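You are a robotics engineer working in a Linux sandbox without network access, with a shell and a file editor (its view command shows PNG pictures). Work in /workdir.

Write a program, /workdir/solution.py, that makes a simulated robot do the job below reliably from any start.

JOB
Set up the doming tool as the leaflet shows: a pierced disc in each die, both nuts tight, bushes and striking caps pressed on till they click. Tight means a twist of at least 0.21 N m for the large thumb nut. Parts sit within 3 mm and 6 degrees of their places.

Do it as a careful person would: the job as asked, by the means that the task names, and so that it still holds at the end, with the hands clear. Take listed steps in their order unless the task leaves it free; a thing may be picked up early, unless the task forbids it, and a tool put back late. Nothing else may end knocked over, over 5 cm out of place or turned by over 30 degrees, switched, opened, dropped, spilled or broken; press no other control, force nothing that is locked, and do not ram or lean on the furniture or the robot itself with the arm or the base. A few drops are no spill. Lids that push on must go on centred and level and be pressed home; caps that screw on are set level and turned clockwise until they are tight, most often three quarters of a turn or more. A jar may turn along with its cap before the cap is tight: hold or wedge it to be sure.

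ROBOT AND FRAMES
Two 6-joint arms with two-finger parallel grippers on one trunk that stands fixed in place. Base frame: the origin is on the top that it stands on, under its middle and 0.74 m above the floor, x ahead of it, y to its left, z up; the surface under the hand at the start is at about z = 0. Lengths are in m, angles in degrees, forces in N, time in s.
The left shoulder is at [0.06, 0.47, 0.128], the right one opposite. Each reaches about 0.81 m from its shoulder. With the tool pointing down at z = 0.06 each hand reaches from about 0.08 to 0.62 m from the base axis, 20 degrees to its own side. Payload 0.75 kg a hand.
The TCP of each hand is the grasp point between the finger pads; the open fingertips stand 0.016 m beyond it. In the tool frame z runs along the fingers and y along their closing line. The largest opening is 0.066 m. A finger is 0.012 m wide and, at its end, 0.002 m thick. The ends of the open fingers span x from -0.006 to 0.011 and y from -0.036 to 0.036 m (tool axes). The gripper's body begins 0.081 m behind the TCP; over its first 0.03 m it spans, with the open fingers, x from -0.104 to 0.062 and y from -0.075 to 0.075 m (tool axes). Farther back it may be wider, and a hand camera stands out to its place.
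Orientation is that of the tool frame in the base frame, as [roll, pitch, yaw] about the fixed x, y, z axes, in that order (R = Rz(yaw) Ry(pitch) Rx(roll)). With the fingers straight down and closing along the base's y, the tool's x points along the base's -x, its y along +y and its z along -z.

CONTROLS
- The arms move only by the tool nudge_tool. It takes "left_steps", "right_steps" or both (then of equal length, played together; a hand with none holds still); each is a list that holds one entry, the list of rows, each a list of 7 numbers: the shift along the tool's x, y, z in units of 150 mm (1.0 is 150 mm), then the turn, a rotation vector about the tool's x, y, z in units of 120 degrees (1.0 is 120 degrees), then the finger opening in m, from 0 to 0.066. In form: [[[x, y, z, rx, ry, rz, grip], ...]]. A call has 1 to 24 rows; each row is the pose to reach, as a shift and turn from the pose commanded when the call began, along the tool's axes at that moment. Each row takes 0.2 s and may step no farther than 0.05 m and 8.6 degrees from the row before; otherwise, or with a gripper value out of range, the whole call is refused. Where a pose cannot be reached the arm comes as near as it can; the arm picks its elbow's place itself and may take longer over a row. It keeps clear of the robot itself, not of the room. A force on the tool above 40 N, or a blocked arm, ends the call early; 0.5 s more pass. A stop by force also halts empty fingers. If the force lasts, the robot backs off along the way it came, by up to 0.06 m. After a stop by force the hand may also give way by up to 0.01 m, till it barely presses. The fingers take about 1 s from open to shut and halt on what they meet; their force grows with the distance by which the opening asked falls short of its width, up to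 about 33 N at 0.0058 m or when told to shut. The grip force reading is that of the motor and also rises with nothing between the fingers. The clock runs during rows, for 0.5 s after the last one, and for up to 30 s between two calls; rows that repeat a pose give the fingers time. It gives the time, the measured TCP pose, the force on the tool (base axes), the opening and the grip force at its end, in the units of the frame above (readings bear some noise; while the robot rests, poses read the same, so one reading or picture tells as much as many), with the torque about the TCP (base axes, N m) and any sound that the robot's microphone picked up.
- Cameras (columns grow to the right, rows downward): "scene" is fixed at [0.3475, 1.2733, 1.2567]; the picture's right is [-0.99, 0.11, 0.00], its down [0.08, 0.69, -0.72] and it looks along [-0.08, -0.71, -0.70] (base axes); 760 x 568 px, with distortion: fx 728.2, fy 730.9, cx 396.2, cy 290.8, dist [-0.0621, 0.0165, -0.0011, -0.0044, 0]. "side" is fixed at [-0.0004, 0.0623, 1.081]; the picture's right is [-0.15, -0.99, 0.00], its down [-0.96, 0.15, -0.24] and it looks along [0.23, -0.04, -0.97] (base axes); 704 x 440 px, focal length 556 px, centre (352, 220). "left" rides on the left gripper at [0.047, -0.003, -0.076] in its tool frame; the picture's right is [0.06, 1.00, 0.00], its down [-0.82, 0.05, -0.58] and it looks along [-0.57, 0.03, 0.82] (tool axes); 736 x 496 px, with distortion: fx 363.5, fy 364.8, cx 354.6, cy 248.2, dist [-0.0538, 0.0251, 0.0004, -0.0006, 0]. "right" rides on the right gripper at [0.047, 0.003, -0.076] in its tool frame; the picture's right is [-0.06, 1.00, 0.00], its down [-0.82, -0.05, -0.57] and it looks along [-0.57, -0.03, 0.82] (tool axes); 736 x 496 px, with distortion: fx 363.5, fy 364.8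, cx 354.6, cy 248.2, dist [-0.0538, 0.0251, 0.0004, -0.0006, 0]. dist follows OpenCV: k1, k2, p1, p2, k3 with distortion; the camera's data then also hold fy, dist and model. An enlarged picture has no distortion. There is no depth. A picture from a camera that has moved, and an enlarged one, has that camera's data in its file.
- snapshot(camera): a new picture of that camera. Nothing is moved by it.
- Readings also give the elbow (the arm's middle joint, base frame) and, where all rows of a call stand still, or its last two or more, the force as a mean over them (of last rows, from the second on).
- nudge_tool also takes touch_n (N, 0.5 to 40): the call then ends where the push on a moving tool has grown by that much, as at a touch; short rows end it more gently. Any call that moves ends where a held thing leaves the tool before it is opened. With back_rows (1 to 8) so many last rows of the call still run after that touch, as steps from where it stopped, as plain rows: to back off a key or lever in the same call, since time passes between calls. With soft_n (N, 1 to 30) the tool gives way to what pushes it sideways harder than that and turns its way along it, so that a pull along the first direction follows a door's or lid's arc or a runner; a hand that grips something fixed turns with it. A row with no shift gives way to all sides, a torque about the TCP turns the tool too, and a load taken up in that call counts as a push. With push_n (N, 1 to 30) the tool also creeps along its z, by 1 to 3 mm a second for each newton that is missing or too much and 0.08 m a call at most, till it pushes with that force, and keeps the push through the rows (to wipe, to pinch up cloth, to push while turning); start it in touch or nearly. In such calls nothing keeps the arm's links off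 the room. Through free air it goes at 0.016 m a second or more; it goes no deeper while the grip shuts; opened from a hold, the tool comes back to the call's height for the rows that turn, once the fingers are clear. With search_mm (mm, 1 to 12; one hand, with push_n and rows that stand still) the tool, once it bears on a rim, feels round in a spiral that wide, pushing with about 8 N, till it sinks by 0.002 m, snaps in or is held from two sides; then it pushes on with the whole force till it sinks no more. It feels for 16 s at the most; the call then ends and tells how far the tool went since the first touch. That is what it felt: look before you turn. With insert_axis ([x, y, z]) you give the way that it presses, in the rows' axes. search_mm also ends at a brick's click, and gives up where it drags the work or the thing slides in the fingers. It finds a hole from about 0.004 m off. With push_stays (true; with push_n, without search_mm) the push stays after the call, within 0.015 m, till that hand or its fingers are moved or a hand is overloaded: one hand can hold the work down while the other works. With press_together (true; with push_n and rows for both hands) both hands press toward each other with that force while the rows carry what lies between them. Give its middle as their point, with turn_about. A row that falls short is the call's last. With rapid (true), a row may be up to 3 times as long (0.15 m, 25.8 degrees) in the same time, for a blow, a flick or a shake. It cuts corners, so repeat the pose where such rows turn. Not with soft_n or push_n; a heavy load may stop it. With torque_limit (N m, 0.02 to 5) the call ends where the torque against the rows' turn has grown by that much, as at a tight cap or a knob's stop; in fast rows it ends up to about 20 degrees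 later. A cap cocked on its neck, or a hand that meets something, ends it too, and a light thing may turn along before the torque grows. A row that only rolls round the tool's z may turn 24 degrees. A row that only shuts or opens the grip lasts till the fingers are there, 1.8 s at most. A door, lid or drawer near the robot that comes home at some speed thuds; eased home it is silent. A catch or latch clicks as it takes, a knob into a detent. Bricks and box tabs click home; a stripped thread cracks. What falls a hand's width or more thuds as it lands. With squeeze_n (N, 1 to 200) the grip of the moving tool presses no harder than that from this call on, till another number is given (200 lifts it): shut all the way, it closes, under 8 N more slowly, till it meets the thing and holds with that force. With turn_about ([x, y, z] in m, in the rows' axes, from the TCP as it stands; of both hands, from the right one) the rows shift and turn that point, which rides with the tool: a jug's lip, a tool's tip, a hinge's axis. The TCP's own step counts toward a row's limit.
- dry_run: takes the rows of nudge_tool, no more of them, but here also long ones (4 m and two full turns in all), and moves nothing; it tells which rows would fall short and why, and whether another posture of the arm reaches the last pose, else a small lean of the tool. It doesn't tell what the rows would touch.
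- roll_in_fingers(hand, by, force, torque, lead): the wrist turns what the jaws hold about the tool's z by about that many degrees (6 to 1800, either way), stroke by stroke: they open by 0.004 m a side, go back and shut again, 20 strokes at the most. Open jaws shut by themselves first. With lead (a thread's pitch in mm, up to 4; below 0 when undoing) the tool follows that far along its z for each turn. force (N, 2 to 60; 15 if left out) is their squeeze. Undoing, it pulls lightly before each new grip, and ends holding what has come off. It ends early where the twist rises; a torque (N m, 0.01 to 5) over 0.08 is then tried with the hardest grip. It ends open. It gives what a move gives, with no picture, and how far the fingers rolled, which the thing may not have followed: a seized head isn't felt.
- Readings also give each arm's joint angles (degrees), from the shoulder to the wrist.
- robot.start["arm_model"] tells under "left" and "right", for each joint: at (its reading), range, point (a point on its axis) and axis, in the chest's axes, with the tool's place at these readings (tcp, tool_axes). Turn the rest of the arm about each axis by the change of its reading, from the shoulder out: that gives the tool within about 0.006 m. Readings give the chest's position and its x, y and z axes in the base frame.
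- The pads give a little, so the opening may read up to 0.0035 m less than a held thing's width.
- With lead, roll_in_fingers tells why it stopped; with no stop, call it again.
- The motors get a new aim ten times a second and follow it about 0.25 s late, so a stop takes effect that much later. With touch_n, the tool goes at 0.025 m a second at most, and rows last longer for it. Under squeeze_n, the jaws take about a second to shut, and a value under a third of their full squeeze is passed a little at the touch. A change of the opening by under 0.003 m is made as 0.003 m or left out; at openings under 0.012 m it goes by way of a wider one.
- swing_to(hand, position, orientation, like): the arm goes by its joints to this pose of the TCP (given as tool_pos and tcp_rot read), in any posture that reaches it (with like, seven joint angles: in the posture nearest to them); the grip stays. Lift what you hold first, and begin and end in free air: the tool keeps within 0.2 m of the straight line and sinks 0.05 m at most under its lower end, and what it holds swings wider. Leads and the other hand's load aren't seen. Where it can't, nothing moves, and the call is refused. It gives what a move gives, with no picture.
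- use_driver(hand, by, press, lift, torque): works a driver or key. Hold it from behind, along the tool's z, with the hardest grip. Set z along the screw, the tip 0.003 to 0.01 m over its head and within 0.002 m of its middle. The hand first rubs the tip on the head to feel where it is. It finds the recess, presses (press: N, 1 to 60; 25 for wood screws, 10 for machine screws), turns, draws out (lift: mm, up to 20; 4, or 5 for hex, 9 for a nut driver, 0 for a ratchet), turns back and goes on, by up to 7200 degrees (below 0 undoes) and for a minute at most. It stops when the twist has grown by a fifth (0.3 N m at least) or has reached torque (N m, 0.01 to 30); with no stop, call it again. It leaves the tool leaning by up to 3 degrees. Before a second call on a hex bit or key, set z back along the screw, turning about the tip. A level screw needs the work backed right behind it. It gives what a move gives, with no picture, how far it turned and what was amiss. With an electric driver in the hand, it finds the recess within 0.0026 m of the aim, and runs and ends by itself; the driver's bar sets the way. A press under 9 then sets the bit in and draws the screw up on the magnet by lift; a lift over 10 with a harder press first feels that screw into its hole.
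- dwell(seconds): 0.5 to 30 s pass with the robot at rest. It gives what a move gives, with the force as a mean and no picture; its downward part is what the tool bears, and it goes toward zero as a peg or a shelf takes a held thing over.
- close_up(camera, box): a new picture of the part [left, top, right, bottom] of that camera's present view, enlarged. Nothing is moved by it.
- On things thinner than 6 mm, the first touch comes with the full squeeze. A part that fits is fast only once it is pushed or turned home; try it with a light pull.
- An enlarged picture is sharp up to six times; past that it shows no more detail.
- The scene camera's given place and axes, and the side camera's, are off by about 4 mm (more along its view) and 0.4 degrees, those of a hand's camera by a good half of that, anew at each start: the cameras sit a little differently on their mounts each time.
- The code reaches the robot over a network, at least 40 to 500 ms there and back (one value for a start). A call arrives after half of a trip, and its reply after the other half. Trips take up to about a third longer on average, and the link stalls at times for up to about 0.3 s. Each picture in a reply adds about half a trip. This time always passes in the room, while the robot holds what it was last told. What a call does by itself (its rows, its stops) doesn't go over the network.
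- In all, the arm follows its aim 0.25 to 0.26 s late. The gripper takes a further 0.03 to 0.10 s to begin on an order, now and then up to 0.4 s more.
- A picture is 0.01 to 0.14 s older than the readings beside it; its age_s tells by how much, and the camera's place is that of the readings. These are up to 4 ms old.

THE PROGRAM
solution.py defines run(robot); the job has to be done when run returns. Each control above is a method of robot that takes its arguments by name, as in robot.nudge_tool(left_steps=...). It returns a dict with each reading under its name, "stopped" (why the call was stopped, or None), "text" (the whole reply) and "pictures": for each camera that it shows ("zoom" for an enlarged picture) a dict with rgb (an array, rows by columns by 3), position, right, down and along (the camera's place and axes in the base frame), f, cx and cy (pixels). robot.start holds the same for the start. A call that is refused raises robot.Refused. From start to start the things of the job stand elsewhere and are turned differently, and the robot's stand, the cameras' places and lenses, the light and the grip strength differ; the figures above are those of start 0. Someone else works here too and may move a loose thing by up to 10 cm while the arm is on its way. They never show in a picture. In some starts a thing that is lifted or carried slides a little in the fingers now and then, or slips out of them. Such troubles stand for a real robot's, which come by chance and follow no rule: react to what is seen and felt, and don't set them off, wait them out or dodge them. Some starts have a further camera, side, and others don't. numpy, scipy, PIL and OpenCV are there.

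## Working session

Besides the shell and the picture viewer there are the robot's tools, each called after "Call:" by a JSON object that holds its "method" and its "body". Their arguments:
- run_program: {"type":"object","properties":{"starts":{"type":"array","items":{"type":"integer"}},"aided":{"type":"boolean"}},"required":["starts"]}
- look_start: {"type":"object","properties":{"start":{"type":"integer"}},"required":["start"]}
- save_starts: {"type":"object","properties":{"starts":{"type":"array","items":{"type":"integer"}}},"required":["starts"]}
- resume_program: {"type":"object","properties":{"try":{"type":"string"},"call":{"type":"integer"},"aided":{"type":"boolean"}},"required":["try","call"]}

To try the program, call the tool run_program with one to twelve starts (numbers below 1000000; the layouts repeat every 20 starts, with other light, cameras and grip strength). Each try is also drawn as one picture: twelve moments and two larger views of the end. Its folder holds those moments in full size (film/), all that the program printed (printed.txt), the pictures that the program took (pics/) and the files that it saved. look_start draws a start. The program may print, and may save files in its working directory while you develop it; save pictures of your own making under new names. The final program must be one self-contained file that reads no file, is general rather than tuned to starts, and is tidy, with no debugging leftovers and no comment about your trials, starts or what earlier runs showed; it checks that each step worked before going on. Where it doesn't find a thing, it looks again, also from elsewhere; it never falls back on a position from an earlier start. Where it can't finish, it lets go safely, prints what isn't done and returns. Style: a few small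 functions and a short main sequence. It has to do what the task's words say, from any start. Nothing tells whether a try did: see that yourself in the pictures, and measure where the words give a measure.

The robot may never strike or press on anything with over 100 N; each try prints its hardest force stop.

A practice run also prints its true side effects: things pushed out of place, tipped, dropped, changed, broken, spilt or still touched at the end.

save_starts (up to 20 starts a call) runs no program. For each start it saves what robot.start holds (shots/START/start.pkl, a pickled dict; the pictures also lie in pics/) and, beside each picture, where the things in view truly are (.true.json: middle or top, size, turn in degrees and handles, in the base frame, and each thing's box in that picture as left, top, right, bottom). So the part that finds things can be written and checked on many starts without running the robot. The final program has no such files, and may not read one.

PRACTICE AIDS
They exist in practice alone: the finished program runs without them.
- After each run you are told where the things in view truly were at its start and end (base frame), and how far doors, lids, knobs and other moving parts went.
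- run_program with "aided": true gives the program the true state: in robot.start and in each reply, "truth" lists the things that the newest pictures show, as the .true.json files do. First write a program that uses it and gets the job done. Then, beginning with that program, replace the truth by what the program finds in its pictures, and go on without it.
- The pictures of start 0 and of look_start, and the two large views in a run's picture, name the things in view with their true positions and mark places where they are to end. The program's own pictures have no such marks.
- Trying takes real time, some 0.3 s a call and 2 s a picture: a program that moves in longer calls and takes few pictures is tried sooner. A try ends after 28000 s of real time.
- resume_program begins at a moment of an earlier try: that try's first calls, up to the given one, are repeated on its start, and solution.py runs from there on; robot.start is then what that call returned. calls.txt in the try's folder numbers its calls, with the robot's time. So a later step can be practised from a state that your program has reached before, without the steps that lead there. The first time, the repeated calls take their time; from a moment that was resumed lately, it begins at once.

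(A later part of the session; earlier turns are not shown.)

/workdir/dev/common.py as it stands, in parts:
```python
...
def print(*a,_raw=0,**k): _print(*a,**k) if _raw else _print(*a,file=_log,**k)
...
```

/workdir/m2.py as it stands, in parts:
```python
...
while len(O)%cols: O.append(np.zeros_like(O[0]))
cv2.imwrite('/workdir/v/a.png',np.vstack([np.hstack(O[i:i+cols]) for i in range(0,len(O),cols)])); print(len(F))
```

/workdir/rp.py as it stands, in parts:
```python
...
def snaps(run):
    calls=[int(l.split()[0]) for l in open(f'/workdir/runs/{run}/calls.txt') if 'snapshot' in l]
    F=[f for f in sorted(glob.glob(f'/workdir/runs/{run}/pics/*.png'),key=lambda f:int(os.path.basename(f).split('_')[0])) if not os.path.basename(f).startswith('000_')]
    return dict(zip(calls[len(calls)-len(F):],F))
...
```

Call:
{"method": "run_program", "body": {"starts": [112,113,114,115,116,117,118,119,120,121,122,123]}}

```text
start 112: the program ran to its end; ended at 1279 s after 753 calls; force stops 0; side effects: none; picture: runs/049_start112/film.png
truly, at the start (base frame, m): die bolster middle [0.233, -0.096, 0.046], turned -89.0 degrees; guide plate middle [0.299, -0.468, 0.026], turned 2.0 degrees; cup die middle [0.381, 0.207, 0.024], turned 75.0 degrees; pierced disc middle [0.3, 0.255, 0.024], turned -90.0 degrees; post sleeve middle [0.199, 0.04, 0.021], turned 12.0 degrees; thick washer middle [0.235, 0.265, 0.021], turned -90.0 degrees; doming punch middle [0.381, -0.295, 0.044], turned -88.0 degrees; cup die middle [0.38, 0.128, 0.024], turned -90.0 degrees; pierced disc middle [0.3, 0.18, 0.024], turned -90.0 degrees; post sleeve middle [0.326, 0.111, 0.03], turned -176.0 degrees; thick washer middle [0.235, 0.15, 0.021], turned -90.0 degrees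; doming punch middle [0.384, -0.38, 0.044], turned -88.0 degrees; large thumb nut middle [0.296, 0.06, 0.009], turned -83.0 degrees; guide bush middle [0.303, -0.275, 0.02], turned 101.0 degrees; striking cap middle [0.194, -0.319, 0.019], turned 3.0 degrees; large thumb nut middle [0.181, 0.199, 0.017], turned 157.0 degrees
truly, at the end (base frame, m): die bolster middle [0.233, -0.096, 0.046], turned -89.0 degrees; guide plate middle [0.232, -0.096, 0.065], turned 91.0 degrees; cup die middle [0.232, -0.06, 0.033], turned 63.0 degrees; pierced disc middle [0.232, -0.132, 0.046], turned -88.0 degrees; post sleeve middle [0.234, -0.193, 0.039], turned 119.0 degrees; doming punch middle [0.232, -0.06, 0.082], turned -88.0 degrees; cup die middle [0.233, -0.132, 0.033], turned -150.0 degrees; pierced disc middle [0.232, -0.059, 0.046], turned 164.0 degrees; post sleeve middle [0.232, 0.002, 0.039], turned 164.0 degrees; thick washer middle [0.232, 0.002, 0.072], turned -104.0 degrees; doming punch middle [0.232, -0.132, 0.082], turned -88.0 degrees; large thumb nut middle [0.234, -0.194, 0.081], turned -119.0 degrees; guide bush middle [0.233, -0.132, 0.071], turned 131.0 degrees; striking cap middle [0.232, -0.06, 0.118], turned 19.0 degrees; large thumb nut middle [0.232, 0.002, 0.081], turned 120.0 degrees; guide bush middle [0.232, -0.06, 0.071], turned 46.0 degrees
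die: stopped in row 6 (left hand): the held thing left the tool; the commanded pose is now the measured one

start 113: the program ran to its end; ended at 1236 s after 754 calls; force stops 1, the hardest at 40 N; side effects: none; picture: runs/049_start113/film.png
truly, at the start (base frame, m): die bolster middle [0.319, -0.143, 0.046], turned 34.0 degrees; guide plate middle [0.351, -0.506, 0.026], turned 1.0 degrees; cup die middle [0.415, 0.157, 0.024], turned 174.0 degrees; pierced disc middle [0.35, 0.205, 0.024], turned -90.0 degrees; post sleeve middle [0.42, 0.218, 0.03], turned 131.0 degrees; thick washer middle [0.285, 0.215, 0.021], turned -90.0 degrees; doming punch middle [0.436, -0.335, 0.044], turned -89.0 degrees; cup die middle [0.431, 0.035, 0.024], turned -21.0 degrees; pierced disc middle [0.35, 0.13, 0.024], turned -90.0 degrees; post sleeve middle [0.223, 0.049, 0.03], turned -43.0 degrees; thick washer middle [0.285, 0.1, 0.021], turned -90.0 degrees; doming punch middle [0.437, -0.42, 0.044], turned -89.0 degrees; large thumb nut middle [0.246, 0.153, 0.017], turned 72.0 degrees; guide bush middle [0.348, -0.336, 0.02], turned -89.0 degrees; striking cap middle [0.263, -0.338, 0.019], turned -89.0 degrees; large thumb nut middle [0.306, 0.002, 0.008], turned -127.0 degrees
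truly, at the end (base frame, m): die bolster middle [0.319, -0.143, 0.046], turned 34.0 degrees; guide plate middle [0.319, -0.143, 0.065], turned 34.0 degrees; cup die middle [0.289, -0.163, 0.033], turned 116.0 degrees; pierced disc middle [0.289, -0.163, 0.046], turned -72.0 degrees; post sleeve middle [0.238, -0.198, 0.039], turned 88.0 degrees; thick washer middle [0.238, -0.198, 0.072], turned -162.0 degrees; doming punch middle [0.349, -0.122, 0.082], turned -100.0 degrees; cup die middle [0.349, -0.123, 0.033], turned -1.0 degrees; post sleeve middle [0.4, -0.087, 0.039], turned -73.0 degrees; thick washer middle [0.399, -0.088, 0.072], turned 150.0 degrees; doming punch middle [0.289, -0.162, 0.082], turned -100.0 degrees; large thumb nut middle [0.238, -0.198, 0.081], turned 22.0 degrees; guide bush middle [0.289, -0.163, 0.071], turned -56.0 degrees; striking cap middle [0.349, -0.122, 0.118], turned -71.0 degrees; large thumb nut middle [0.4, -0.087, 0.081], turned -167.0 degrees; guide bush middle [0.348, -0.122, 0.071], turned -55.0 degrees

start 114: the program crashed; ended at 388 s after 214 calls; force stops 0; side effects: guide plate is still touched; picture: runs/049_start114/film.png
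truly, at the start (base frame, m): die bolster middle [0.231, 0.006, 0.046], turned 3.0 degrees; guide plate middle [0.276, -0.4, 0.026], turned -4.0 degrees; cup die middle [0.368, 0.234, 0.024], turned 166.0 degrees; pierced disc middle [0.3, 0.305, 0.024], turned -90.0 degrees; post sleeve middle [0.36, 0.174, 0.03], turned 80.0 degrees; thick washer middle [0.235, 0.315, 0.021], turned -90.0 degrees; doming punch middle [0.383, -0.147, 0.018], turned -5.0 degrees; cup die middle [0.366, 0.104, 0.021], turned -107.0 degrees; pierced disc middle [0.3, 0.23, 0.024], turned -90.0 degrees; post sleeve middle [0.248, 0.25, 0.03], turned -103.0 degrees; thick washer middle [0.235, 0.2, 0.021], turned -90.0 degrees; doming punch middle [0.369, -0.321, 0.044], turned -94.0 degrees; large thumb nut middle [0.208, 0.125, 0.017], turned 84.0 degrees; guide bush middle [0.287, -0.231, 0.02], turned -94.0 degrees; striking cap middle [0.201, -0.196, 0.019], turned 63.0 degrees; large thumb nut middle [0.27, 0.148, 0.017], turned -45.0 degrees
truly, at the end (base frame, m): die bolster middle [0.227, 0.016, 0.046], turned -3.0 degrees; guide plate middle [0.28, 0.05, 0.202], turned -75.0 degrees; cup die middle [0.263, 0.014, 0.033], turned 178.0 degrees; pierced disc middle [0.191, 0.016, 0.046], turned -121.0 degrees; post sleeve middle [0.324, 0.012, 0.039], turned 77.0 degrees; thick washer middle [0.235, 0.315, 0.021], turned -90.0 degrees; doming punch middle [0.383, -0.147, 0.018], turned -5.0 degrees; cup die middle [0.191, 0.017, 0.033], turned -35.0 degrees; pierced disc middle [0.263, 0.013, 0.046], turned -125.0 degrees; post sleeve middle [0.129, 0.02, 0.039], turned -48.0 degrees; thick washer middle [0.235, 0.2, 0.021], turned -90.0 degrees; doming punch middle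 [0.369, -0.321, 0.044], turned -94.0 degrees; large thumb nut middle [0.208, 0.125, 0.017], turned 84.0 degrees; guide bush middle [0.287, -0.231, 0.02], turned -94.0 degrees; striking cap middle [0.201, -0.196, 0.019], turned 63.0 degrees; large thumb nut middle [0.27, 0.148, 0.017], turned -45.0 degrees
plate: the bolster isn't where it was
Traceback (most recent call last):
  File "solution.py", line 1729, in run
    install(bench, *to_do[0])
    ~~~~~~~^^^^^^^^^^^^^^^^^^
  File "solution.py", line 1699, in install
    part = recover(bench, step, x) if trouble else None
           ~~~~~~~^^^^^^^^^^^^^^^^
  File "solution.py", line 1686, in recover
    free_hand(bench)
    ~~~~~~~~~^^^^^^^
  File "solution.py", line 1678, in free_hand
    set_down(bench, min(options, key=lambda pair: pair[0])[1])
                    ~~~^^^^^^^^^^^^^^^^^^^^^^^^^^^^^^^^^^^
ValueError: min() iterable argument is empty

start 115: the program ran to its end; ended at 2759 s after 1751 calls; force stops 0; side effects: none; picture: runs/049_start115/film.png
truly, at the start (base frame, m): die bolster middle [0.319, -0.089, 0.046], turned 32.0 degrees; guide plate middle [0.325, -0.466, 0.026], turned 1.0 degrees; cup die middle [0.43, 0.232, 0.024], turned -90.0 degrees; pierced disc middle [0.35, 0.255, 0.024], turned -90.0 degrees; post sleeve middle [0.353, 0.125, 0.03], turned -11.0 degrees; thick washer middle [0.285, 0.265, 0.021], turned -90.0 degrees; doming punch middle [0.41, -0.294, 0.044], turned -89.0 degrees; cup die middle [0.43, 0.128, 0.024], turned -90.0 degrees; pierced disc middle [0.35, 0.18, 0.024], turned -90.0 degrees; post sleeve middle [0.428, 0.034, 0.011], turned -2.0 degrees; thick washer middle [0.285, 0.15, 0.021], turned -90.0 degrees; doming punch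 middle [0.411, -0.379, 0.044], turned -89.0 degrees; large thumb nut middle [0.256, 0.211, 0.017], turned 14.0 degrees; guide bush middle [0.346, -0.301, 0.02], turned -87.0 degrees; striking cap middle [0.237, -0.298, 0.019], turned -89.0 degrees; large thumb nut middle [0.243, 0.13, 0.017], turned -90.0 degrees
truly, at the end (base frame, m): die bolster middle [0.319, -0.089, 0.046], turned 32.0 degrees; guide plate middle [0.319, -0.089, 0.065], turned 31.0 degrees; cup die middle [0.288, -0.108, 0.033], turned -119.0 degrees; pierced disc middle [0.288, -0.109, 0.046], turned -107.0 degrees; post sleeve middle [0.403, -0.038, 0.039], turned -1.0 degrees; thick washer middle [0.236, -0.14, 0.072], turned 41.0 degrees; doming punch middle [0.289, -0.107, 0.082], turned 89.0 degrees; cup die middle [0.35, -0.07, 0.033], turned -43.0 degrees; pierced disc middle [0.349, -0.07, 0.046], turned -104.0 degrees; post sleeve middle [0.235, -0.141, 0.039], turned -157.0 degrees; thick washer middle [0.403, -0.038, 0.072], turned -110.0 degrees; doming punch middle [0.35, -0.071, 0.082], turned -52.0 degrees; large thumb nut middle [0.235, -0.14, 0.081], turned 114.0 degrees; guide bush middle [0.289, -0.108, 0.071], turned -56.0 degrees; striking cap middle [0.288, -0.109, 0.125], turned -174.0 degrees; large thumb nut middle [0.402, -0.038, 0.081], turned -120.0 degrees
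nut: the fingers missed it
punch: stopped in row 5 (right hand): the held thing left the tool; the commanded pose is now the measured one
punch: stopped in row 9 (right hand): the held thing left the tool; the commanded pose is now the measured one
punch: it doesn't sit in its seat
punch: it doesn't sit in its seat
cap: it hasn't clicked
cap: it doesn't sit in its seat
cap: it doesn't sit in its seat
cap: it hasn't clicked
cap: it hasn't clicked
cap: it hasn't clicked
cap: it doesn't go in
cap: it hasn't clicked
cap: it doesn't sit in its seat
cap: it doesn't go in
cap: it hasn't clicked
cap: it hasn't clicked
Stopped: gave up on a cap. Not done: cap

start 116: the program ran to its end; ended at 1394 s after 795 calls; force stops 0; side effects: none; picture: runs/049_start116/film.png
truly, at the start (base frame, m): die bolster middle [0.325, -0.077, 0.046], turned -17.0 degrees; guide plate middle [0.326, -0.455, 0.026], turned -7.0 degrees; cup die middle [0.43, 0.205, 0.024], turned -22.0 degrees; pierced disc middle [0.35, 0.255, 0.024], turned -90.0 degrees; post sleeve middle [0.225, 0.181, 0.03], turned -159.0 degrees; thick washer middle [0.285, 0.265, 0.021], turned -90.0 degrees; doming punch middle [0.435, -0.203, 0.018], turned -5.0 degrees; cup die middle [0.402, 0.091, 0.024], turned -42.0 degrees; pierced disc middle [0.35, 0.18, 0.024], turned -90.0 degrees; post sleeve middle [0.247, 0.085, 0.03], turned -7.0 degrees; thick washer middle [0.285, 0.15, 0.021], turned -90.0 degrees; doming punch middle [0.423, -0.381, 0.044], turned -97.0 degrees; large thumb nut middle [0.437, 0.28, 0.017], turned -180.0 degrees; guide bush middle [0.346, -0.286, 0.02], turned -97.0 degrees; striking cap middle [0.29, -0.248, 0.019], turned -83.0 degrees; large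 thumb nut middle [0.326, 0.06, 0.009], turned -91.0 degrees
truly, at the end (base frame, m): die bolster middle [0.325, -0.078, 0.046], turned -17.0 degrees; guide plate middle [0.325, -0.078, 0.065], turned -17.0 degrees; cup die middle [0.36, -0.088, 0.033], turned -24.0 degrees; pierced disc middle [0.291, -0.067, 0.046], turned -107.0 degrees; post sleeve middle [0.232, -0.048, 0.039], turned -114.0 degrees; thick washer middle [0.231, -0.048, 0.072], turned -169.0 degrees; doming punch middle [0.359, -0.089, 0.082], turned -64.0 degrees; cup die middle [0.291, -0.067, 0.033], turned -29.0 degrees; pierced disc middle [0.36, -0.088, 0.046], turned -120.0 degrees; post sleeve middle [0.418, -0.107, 0.039], turned -26.0 degrees; thick washer middle [0.419, -0.106, 0.072], turned -120.0 degrees; doming punch middle [0.291, -0.067, 0.082], turned -98.0 degrees; large thumb nut middle [0.232, -0.048, 0.081], turned -147.0 degrees; guide bush middle [0.359, -0.089, 0.071], turned -125.0 degrees; striking cap middle [0.359, -0.089, 0.118], turned -70.0 degrees; large thumb nut middle [0.419, -0.107, 0.081], turned -78.0 degrees
bush: stopped in row 5 (right hand): the held thing left the tool; the commanded pose is now the measured one

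start 117: the program ran to its end; ended at 1329 s after 744 calls; force stops 0; side effects: none; picture: runs/049_start117/film.png
truly, at the start (base frame, m): die bolster middle [0.332, -0.084, 0.046], turned 177.0 degrees; guide plate middle [0.336, -0.516, 0.026], turned 5.0 degrees; cup die middle [0.43, 0.182, 0.024], turned -90.0 degrees; pierced disc middle [0.35, 0.205, 0.024], turned -90.0 degrees; post sleeve middle [0.243, 0.16, 0.03], turned 64.0 degrees; thick washer middle [0.285, 0.215, 0.021], turned -90.0 degrees; doming punch middle [0.409, -0.285, 0.035], turned 1.0 degrees; cup die middle [0.43, 0.078, 0.024], turned -90.0 degrees; pierced disc middle [0.35, 0.13, 0.024], turned -90.0 degrees; post sleeve middle [0.351, 0.053, 0.03], turned 175.0 degrees; thick washer middle [0.285, 0.1, 0.021], turned -90.0 degrees; doming punch middle [0.417, -0.425, 0.044], turned -85.0 degrees; large thumb nut middle [0.231, 0.232, 0.017], turned 72.0 degrees; guide bush middle [0.323, -0.347, 0.02], turned -85.0 degrees; striking cap middle [0.252, -0.308, 0.016], turned -75.0 degrees; large thumb nut middle [0.231, 0.012, 0.012], turned 77.0 degrees
truly, at the end (base frame, m): die bolster middle [0.332, -0.085, 0.046], turned 177.0 degrees; guide plate middle [0.333, -0.084, 0.065], turned -3.0 degrees; cup die middle [0.369, -0.086, 0.033], turned 132.0 degrees; pierced disc middle [0.297, -0.083, 0.046], turned 28.0 degrees; post sleeve middle [0.43, -0.089, 0.039], turned 15.0 degrees; thick washer middle [0.43, -0.089, 0.072], turned -64.0 degrees; doming punch middle [0.297, -0.083, 0.082], turned 27.0 degrees; cup die middle [0.297, -0.083, 0.033], turned -65.0 degrees; pierced disc middle [0.369, -0.086, 0.046], turned -108.0 degrees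; post sleeve middle [0.235, -0.08, 0.039], turned 157.0 degrees; thick washer middle [0.235, -0.08, 0.072], turned -92.0 degrees; doming punch middle [0.369, -0.086, 0.082], turned -29.0 degrees; large thumb nut middle [0.234, -0.08, 0.081], turned 64.0 degrees; guide bush middle [0.369, -0.086, 0.071], turned -65.0 degrees; striking cap middle [0.369, -0.086, 0.118], turned -124.0 degrees; large thumb nut middle [0.43, -0.089, 0.081], turned 30.0 degrees
bush: it isn't where it should be

start 118: the program ran to its end; ended at 1118 s after 751 calls; force stops 0; side effects: none; picture: runs/049_start118/film.png
truly, at the start (base frame, m): die bolster middle [0.229, -0.081, 0.046], turned 35.0 degrees; guide plate middle [0.295, -0.405, 0.026], turned 0.0 degrees; cup die middle [0.387, 0.341, 0.024], turned 114.0 degrees; pierced disc middle [0.305, 0.311, 0.024], turned -94.0 degrees; post sleeve middle [0.257, 0.155, 0.03], turned 49.0 degrees; thick washer middle [0.241, 0.325, 0.021], turned -94.0 degrees; doming punch middle [0.383, -0.235, 0.044], turned -90.0 degrees; cup die middle [0.374, 0.126, 0.024], turned 98.0 degrees; pierced disc middle [0.301, 0.236, 0.024], turned -94.0 degrees; post sleeve middle [0.25, 0.256, 0.03], turned 11.0 degrees; thick washer middle [0.234, 0.21, 0.021], turned -94.0 degrees; doming punch middle [0.383, -0.32, 0.044], turned -90.0 degrees; large thumb nut middle [0.192, 0.244, 0.017], turned 149.0 degrees; guide bush middle [0.295, -0.235, 0.02], turned -90.0 degrees; striking cap middle [0.21, -0.235, 0.019], turned -90.0 degrees; large thumb nut middle [0.191, 0.192, 0.017], turned -94.0 degrees
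truly, at the end (base frame, m): die bolster middle [0.229, -0.081, 0.046], turned 35.0 degrees; guide plate middle [0.229, -0.081, 0.065], turned 36.0 degrees; cup die middle [0.2, -0.102, 0.033], turned -45.0 degrees; pierced disc middle [0.201, -0.102, 0.046], turned -133.0 degrees; post sleeve middle [0.309, -0.024, 0.039], turned -21.0 degrees; thick washer middle [0.309, -0.024, 0.072], turned -32.0 degrees; doming punch middle [0.259, -0.06, 0.082], turned -84.0 degrees; cup die middle [0.258, -0.06, 0.033], turned 148.0 degrees; pierced disc middle [0.258, -0.06, 0.046], turned -29.0 degrees; post sleeve middle [0.15, -0.137, 0.039], turned 77.0 degrees; thick washer middle [0.149, -0.137, 0.072], turned 13.0 degrees; doming punch middle [0.2, -0.102, 0.082], turned -85.0 degrees; large thumb nut middle [0.149, -0.137, 0.081], turned -89.0 degrees; guide bush middle [0.2, -0.102, 0.071], turned -71.0 degrees; striking cap middle [0.2, -0.102, 0.118], turned -100.0 degrees; large thumb nut middle [0.309, -0.024, 0.081], turned -47.0 degrees
cap: it isn't where it should be

start 119: the program ran to its end; ended at 1298 s after 789 calls; force stops 0; side effects: none; picture: runs/049_start119/film.png
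truly, at the start (base frame, m): die bolster middle [0.3, -0.048, 0.046], turned 11.0 degrees; guide plate middle [0.324, -0.482, 0.026], turned -6.0 degrees; cup die middle [0.421, 0.283, 0.024], turned -165.0 degrees; pierced disc middle [0.35, 0.255, 0.024], turned -90.0 degrees; post sleeve middle [0.336, 0.115, 0.03], turned -8.0 degrees; thick washer middle [0.285, 0.265, 0.021], turned -90.0 degrees; doming punch middle [0.418, -0.238, 0.035], turned -27.0 degrees; cup die middle [0.43, 0.128, 0.024], turned -90.0 degrees; pierced disc middle [0.35, 0.18, 0.024], turned -90.0 degrees; post sleeve middle [0.33, 0.04, 0.011], turned -177.0 degrees; thick washer middle [0.285, 0.15, 0.021], turned -90.0 degrees; doming punch middle [0.42, -0.406, 0.044], turned -96.0 degrees; large thumb nut middle [0.223, 0.229, 0.017], turned 165.0 degrees; guide bush middle [0.344, -0.272, 0.018], turned 24.0 degrees; striking cap middle [0.236, -0.29, 0.019], turned 14.0 degrees; large thumb nut middle [0.228, 0.094, 0.017], turned -45.0 degrees
truly, at the end (base frame, m): die bolster middle [0.3, -0.049, 0.046], turned 10.0 degrees; guide plate middle [0.299, -0.049, 0.065], turned 10.0 degrees; cup die middle [0.265, -0.056, 0.033], turned 84.0 degrees; pierced disc middle [0.265, -0.056, 0.046], turned -125.0 degrees; post sleeve middle [0.397, -0.032, 0.039], turned 125.0 degrees; thick washer middle [0.203, -0.066, 0.072], turned -124.0 degrees; doming punch middle [0.334, -0.043, 0.082], turned -17.0 degrees; cup die middle [0.335, -0.044, 0.033], turned -80.0 degrees; pierced disc middle [0.335, -0.043, 0.046], turned -111.0 degrees; post sleeve middle [0.204, -0.066, 0.039], turned -109.0 degrees; thick washer middle [0.396, -0.032, 0.072], turned -119.0 degrees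; doming punch middle [0.264, -0.056, 0.082], turned -71.0 degrees; large thumb nut middle [0.203, -0.066, 0.081], turned 144.0 degrees; guide bush middle [0.264, -0.056, 0.071], turned 19.0 degrees; striking cap middle [0.264, -0.056, 0.12], turned 69.0 degrees; large thumb nut middle [0.396, -0.033, 0.081], turned 21.0 degrees

start 120: the program ran to its end; ended at 1562 s after 1014 calls; force stops 0; side effects: none; picture: runs/049_start120/film.png
truly, at the start (base frame, m): die bolster middle [0.328, -0.014, 0.046], turned -89.0 degrees; guide plate middle [0.333, -0.365, 0.026], turned -5.0 degrees; cup die middle [0.43, 0.332, 0.024], turned -90.0 degrees; pierced disc middle [0.35, 0.355, 0.024], turned -90.0 degrees; post sleeve middle [0.355, 0.178, 0.03], turned 39.0 degrees; thick washer middle [0.285, 0.365, 0.021], turned -90.0 degrees; doming punch middle [0.409, -0.11, 0.018], turned 175.0 degrees; cup die middle [0.43, 0.228, 0.024], turned -90.0 degrees; pierced disc middle [0.35, 0.28, 0.024], turned -90.0 degrees; post sleeve middle [0.257, 0.184, 0.03], turned 41.0 degrees; thick washer middle [0.285, 0.25, 0.021], turned -90.0 degrees; doming punch middle [0.429, -0.288, 0.044], turned -95.0 degrees; large thumb nut middle [0.243, 0.325, 0.017], turned -90.0 degrees; guide bush middle [0.334, -0.2, 0.02], turned -140.0 degrees; striking cap middle [0.234, -0.18, 0.019], turned 144.0 degrees; large thumb nut middle [0.404, 0.151, 0.008], turned 11.0 degrees
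truly, at the end (base frame, m): die bolster middle [0.328, -0.014, 0.046], turned -89.0 degrees; guide plate middle [0.329, -0.013, 0.065], turned 91.0 degrees; cup die middle [0.329, -0.05, 0.033], turned -120.0 degrees; pierced disc middle [0.329, -0.05, 0.046], turned -118.0 degrees; post sleeve middle [0.33, -0.112, 0.039], turned 52.0 degrees; thick washer middle [0.329, -0.111, 0.072], turned 78.0 degrees; doming punch middle [0.329, -0.049, 0.082], turned 49.0 degrees; cup die middle [0.328, 0.022, 0.033], turned -90.0 degrees; pierced disc middle [0.328, 0.022, 0.046], turned -120.0 degrees; post sleeve middle [0.327, 0.084, 0.039], turned 36.0 degrees; thick washer middle [0.326, 0.085, 0.072], turned -105.0 degrees; doming punch middle [0.328, 0.023, 0.082], turned -64.0 degrees; large thumb nut middle [0.327, 0.084, 0.081], turned 134.0 degrees; guide bush middle [0.329, -0.049, 0.071], turned -143.0 degrees; striking cap middle [0.329, -0.049, 0.12], turned 130.0 degrees; large thumb nut middle [0.33, -0.112, 0.081], turned 0.0 degrees
punch: it doesn't go in

start 121: the program ran to its end; ended at 1508 s after 743 calls; force stops 1, the hardest at 40 N; side effects: none; picture: runs/049_start121/film.png
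truly, at the start (base frame, m): die bolster middle [0.322, -0.09, 0.046], turned -94.0 degrees; guide plate middle [0.345, -0.455, 0.026], turned 0.0 degrees; cup die middle [0.43, 0.232, 0.024], turned -90.0 degrees; pierced disc middle [0.35, 0.255, 0.024], turned -90.0 degrees; post sleeve middle [0.193, 0.031, 0.011], turned -179.0 degrees; thick washer middle [0.285, 0.265, 0.021], turned -90.0 degrees; doming punch middle [0.433, -0.285, 0.044], turned -90.0 degrees; cup die middle [0.415, 0.08, 0.024], turned 81.0 degrees; pierced disc middle [0.35, 0.18, 0.024], turned -90.0 degrees; post sleeve middle [0.232, 0.273, 0.03], turned 19.0 degrees; thick washer middle [0.285, 0.15, 0.021], turned -90.0 degrees; doming punch middle [0.433, -0.37, 0.044], turned -90.0 degrees; large thumb nut middle [0.243, 0.225, 0.017], turned -90.0 degrees; guide bush middle [0.314, -0.251, 0.02], turned 0.0 degrees; striking cap middle [0.219, -0.251, 0.016], turned -40.0 degrees; large thumb nut middle [0.236, 0.181, 0.017], turned -173.0 degrees
truly, at the end (base frame, m): die bolster middle [0.322, -0.09, 0.046], turned -94.0 degrees; guide plate middle [0.322, -0.09, 0.065], turned 86.0 degrees; cup die middle [0.32, -0.126, 0.033], turned -93.0 degrees; pierced disc middle [0.324, -0.054, 0.046], turned -108.0 degrees; post sleeve middle [0.316, -0.188, 0.039], turned 119.0 degrees; thick washer middle [0.328, 0.008, 0.072], turned -111.0 degrees; doming punch middle [0.325, -0.054, 0.082], turned -93.0 degrees; cup die middle [0.325, -0.054, 0.033], turned 48.0 degrees; pierced disc middle [0.319, -0.126, 0.046], turned 87.0 degrees; post sleeve middle [0.328, 0.008, 0.039], turned -1.0 degrees; thick washer middle [0.316, -0.188, 0.072], turned -90.0 degrees; doming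 punch middle [0.32, -0.127, 0.082], turned -93.0 degrees; large thumb nut middle [0.329, 0.008, 0.081], turned -91.0 degrees; guide bush middle [0.319, -0.126, 0.071], turned -18.0 degrees; striking cap middle [0.32, -0.127, 0.118], turned -118.0 degrees; large thumb nut middle [0.315, -0.188, 0.081], turned 143.0 degrees
sleeve: it can't be set down as it is held

start 122: the program ran to its end; ended at 1073 s after 713 calls; force stops 0; side effects: none; picture: runs/049_start122/film.png
truly, at the start (base frame, m): die bolster middle [0.274, -0.098, 0.046], turned 40.0 degrees; guide plate middle [0.329, -0.446, 0.026], turned -5.0 degrees; cup die middle [0.423, 0.228, 0.024], turned -87.0 degrees; pierced disc middle [0.342, 0.247, 0.024], turned -87.0 degrees; post sleeve middle [0.281, 0.186, 0.03], turned 84.0 degrees; thick washer middle [0.276, 0.253, 0.021], turned -87.0 degrees; doming punch middle [0.431, -0.284, 0.044], turned -95.0 degrees; cup die middle [0.436, 0.11, 0.024], turned -123.0 degrees; pierced disc middle [0.346, 0.172, 0.024], turned -87.0 degrees; post sleeve middle [0.308, 0.087, 0.03], turned -120.0 degrees; thick washer middle [0.283, 0.138, 0.021], turned -87.0 degrees; doming punch middle [0.424, -0.369, 0.044], turned -95.0 degrees; large thumb nut middle [0.237, 0.211, 0.017], turned -87.0 degrees; guide bush middle [0.344, -0.277, 0.02], turned -95.0 degrees; striking cap middle [0.259, -0.269, 0.019], turned -95.0 degrees; large thumb nut middle [0.226, 0.106, 0.017], turned -54.0 degrees
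truly, at the end (base frame, m): die bolster middle [0.274, -0.098, 0.046], turned 40.0 degrees; guide plate middle [0.274, -0.097, 0.065], turned 40.0 degrees; cup die middle [0.302, -0.075, 0.033], turned 132.0 degrees; pierced disc middle [0.302, -0.075, 0.046], turned -92.0 degrees; post sleeve middle [0.199, -0.16, 0.039], turned 124.0 degrees; thick washer middle [0.349, -0.035, 0.072], turned -111.0 degrees; doming punch middle [0.247, -0.12, 0.082], turned -85.0 degrees; cup die middle [0.247, -0.12, 0.033], turned -174.0 degrees; pierced disc middle [0.247, -0.12, 0.046], turned -136.0 degrees; post sleeve middle [0.349, -0.036, 0.039], turned -109.0 degrees; thick washer middle [0.199, -0.161, 0.072], turned -92.0 degrees; doming punch middle [0.302, -0.074, 0.082], turned -85.0 degrees; large thumb nut middle [0.35, -0.035, 0.081], turned 156.0 degrees; guide bush middle [0.247, -0.12, 0.071], turned -55.0 degrees; striking cap middle [0.247, -0.12, 0.118], turned -72.0 degrees; large thumb nut middle [0.199, -0.16, 0.081], turned 126.0 degrees
sleeve: it isn't where it should be

start 123: the program ran to its end; ended at 1204 s after 725 calls; force stops 0; side effects: none; picture: runs/049_start123/film.png
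truly, at the start (base frame, m): die bolster middle [0.239, -0.123, 0.046], turned -161.0 degrees; guide plate middle [0.295, -0.505, 0.026], turned 0.0 degrees; cup die middle [0.379, 0.201, 0.024], turned -10.0 degrees; pierced disc middle [0.297, 0.206, 0.024], turned -90.0 degrees; post sleeve middle [0.336, -0.016, 0.011], turned -179.0 degrees; thick washer middle [0.232, 0.215, 0.021], turned -90.0 degrees; doming punch middle [0.383, -0.335, 0.044], turned -90.0 degrees; cup die middle [0.381, 0.111, 0.024], turned 150.0 degrees; pierced disc middle [0.297, 0.131, 0.024], turned -90.0 degrees; post sleeve middle [0.179, 0.025, 0.03], turned 170.0 degrees; thick washer middle [0.233, 0.1, 0.021], turned -90.0 degrees; doming punch middle [0.383, -0.42, 0.044], turned -90.0 degrees; large thumb nut middle [0.19, 0.175, 0.017], turned -90.0 degrees; guide bush middle [0.25, -0.291, 0.018], turned 51.0 degrees; striking cap middle [0.164, -0.345, 0.017], turned -147.0 degrees; large thumb nut middle [0.185, 0.132, 0.017], turned 95.0 degrees
truly, at the end (base frame, m): die bolster middle [0.239, -0.123, 0.046], turned -161.0 degrees; guide plate middle [0.239, -0.122, 0.065], turned 19.0 degrees; cup die middle [0.272, -0.111, 0.033], turned 10.0 degrees; pierced disc middle [0.204, -0.134, 0.046], turned -82.0 degrees; post sleeve middle [0.146, -0.155, 0.039], turned -98.0 degrees; thick washer middle [0.146, -0.155, 0.072], turned -100.0 degrees; doming punch middle [0.273, -0.111, 0.082], turned -85.0 degrees; cup die middle [0.204, -0.134, 0.033], turned 79.0 degrees; pierced disc middle [0.272, -0.112, 0.046], turned -104.0 degrees; post sleeve middle [0.331, -0.092, 0.039], turned 139.0 degrees; thick washer middle [0.331, -0.091, 0.072], turned -112.0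 degrees; doming punch middle [0.204, -0.134, 0.082], turned -85.0 degrees; large thumb nut middle [0.146, -0.154, 0.081], turned -174.0 degrees; guide bush middle [0.204, -0.134, 0.071], turned 28.0 degrees; striking cap middle [0.204, -0.134, 0.118], turned -87.0 degrees; large thumb nut middle [0.331, -0.092, 0.081], turned -16.0 degrees
```

View /workdir/runs/049_start114/film.png

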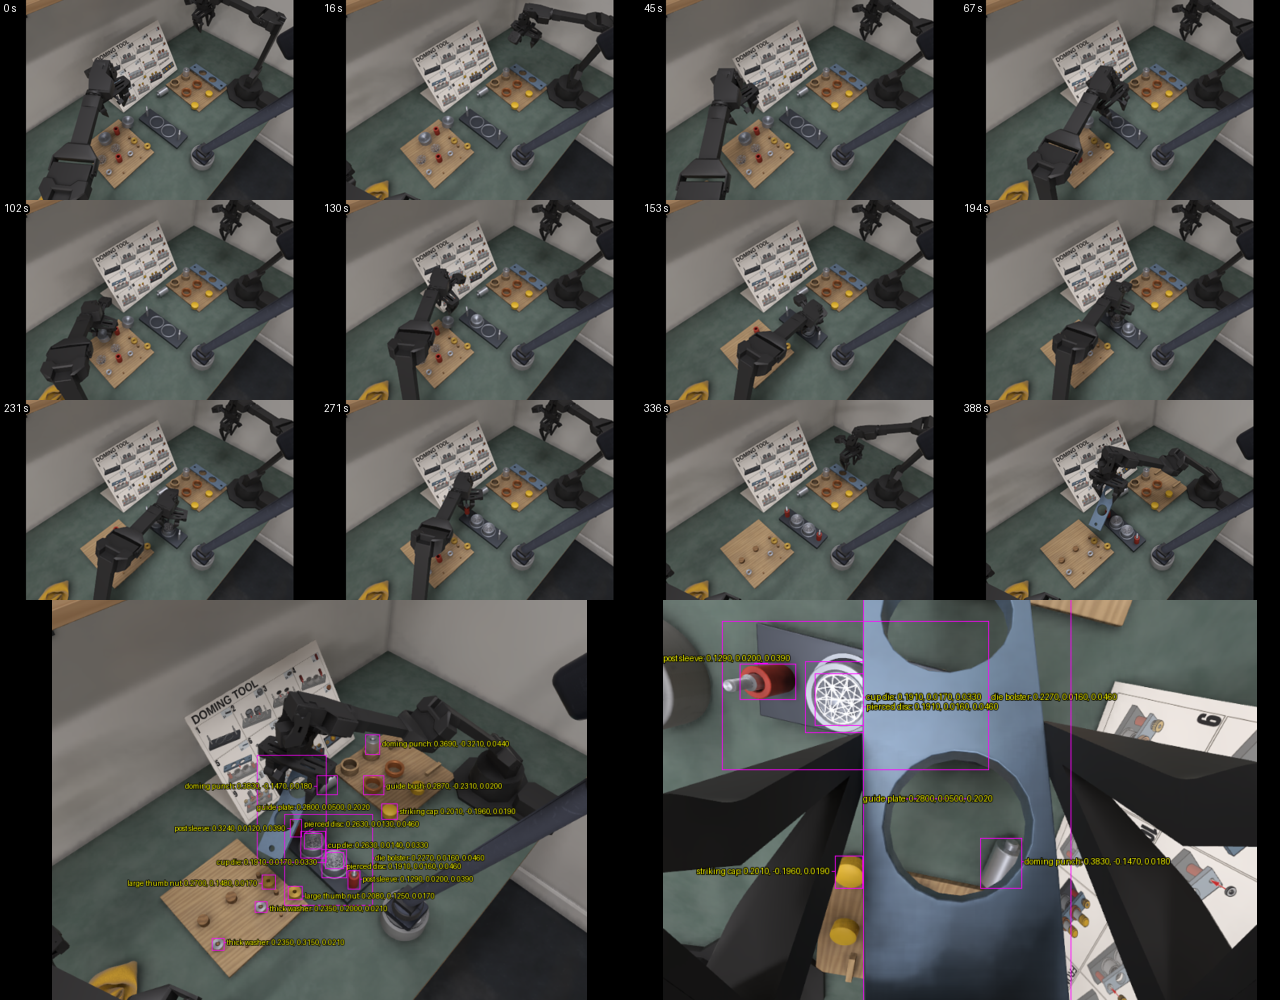

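View /workdir/runs/049_start115/film.png

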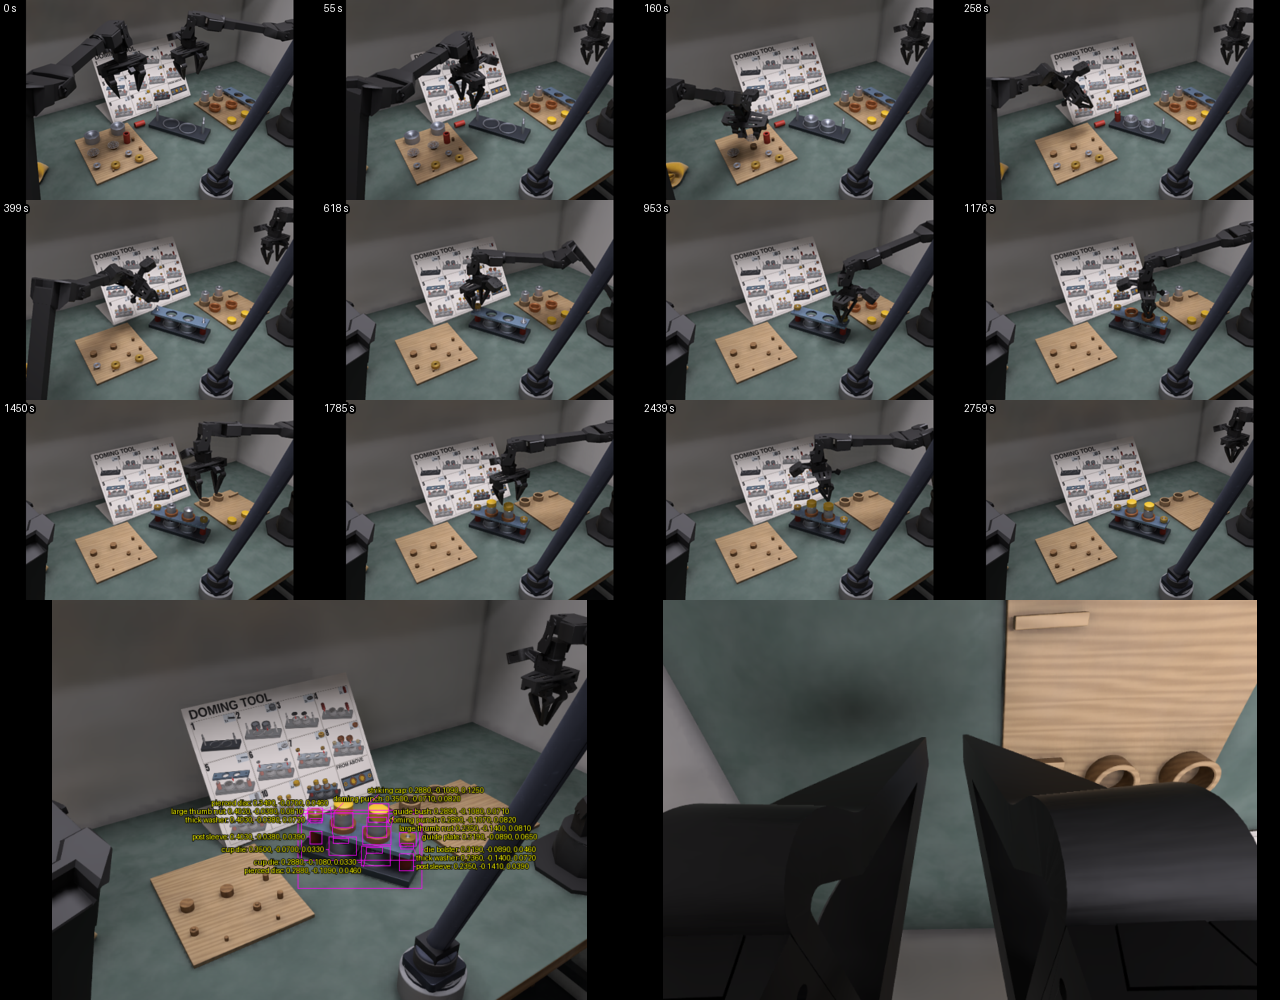

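```bash
cd /workdir; ls runs/049_start114; tail -62 runs/049_start114/calls.txt | awk '{printf "%s:%s:%s ", $1,$2,substr($4,1,1)}'; ls runs/049_start114/pics | grep png | tail -22 | tr '\n' ' '
```

```text
calls.txt
film
film.png
pics
printed.txt
solution.py
153:282.8:s 154:286.4:n 155:288.1:n 156:288.6:s 157:290.9:n 158:292.1:n 159:293.6:n 160:294.9:n 161:296.7:n 162:301.2:n 163:302.5:n 164:302.9:s 165:304.6:n 166:305.2:s 167:306.9:n 168:308.2:n 169:309.7:n 170:310.9:n 171:312.9:n 172:314.7:n 173:316.6:n 174:318.5:n 175:320.4:n 176:321.8:n 177:323.1:n 178:324.8:n 179:326.5:n 180:326.8:s 181:331.8:n 182:333.1:n 183:336.1:n 184:337.8:n 185:338.2:s 186:340.5:n 187:341.8:n 188:343.1:n 189:344.8:n 190:346.7:n 191:351.5:n 192:352.7:n 193:353.1:s 194:355.0:n 195:355.4:s 196:357.2:n 197:357.6:s 198:359.4:n 199:359.8:s 200:361.3:n 201:361.6:s 202:364.4:n 203:366.1:n 204:366.4:s 205:370.9:n 206:371.2:s 207:374.7:n 208:375.1:s 209:378.9:n 210:379.3:s 211:383.7:n 212:384.1:s 213:387.5:n 214:387.9:s 144_left.png 151_left.png 155_left.png 163_left.png 166_left.png 183_left.png 187_left.png 196_left.png 198_left.png 213_left.png 219_right.png 227_right.png 230_right.png 232_right.png 234_right.png 236_right.png 239_right.png 241_right.png 244_right.png 246_right.png 248_right.png 250_right.png 
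```

```bash
cd /workdir && cat > mp.py <<'EOF'
import sys,glob,cv2,numpy as np,os
from rp import snaps
# mp.py run:call,call or run:lo-hi : montage of the program's raw pictures
w=int(([a[2:] for a in sys.argv if a.startswith('-w')] or [400])[0]); cols=int(([a[2:] for a in sys.argv if a.startswith('-c')] or [4])[0]); O=[]
for a in sys.argv[1:]:
    if ':' in a:
        run,ns=a.split(':'); S=snaps(run)
        for n in ns.split(','):
            lo,hi=map(int,(n.split('-')*2)[:2])
            for k in S:
                if lo<=k<=hi:
                    o=cv2.imread(S[k]); o=(255*(o/255.)**.75).astype(np.uint8)
                    if '-z' in sys.argv: o=o[:320,128:608]
                    o=cv2.resize(o,(w,w*2//3),interpolation=cv2.INTER_AREA); cv2.putText(o,str(k),(5,16),0,0.55,(0,255,255),1,cv2.LINE_AA); O.append(o)
while len(O)%cols: O.append(np.zeros_like(O[0]))
cv2.imwrite('/workdir/v/a.png',np.vstack([np.hstack(O[i:i+cols]) for i in range(0,len(O),cols)])); print(len(O))
EOF
python3 mp.py 049_start114:164-214 -c4 -w360
```

```text
16
```

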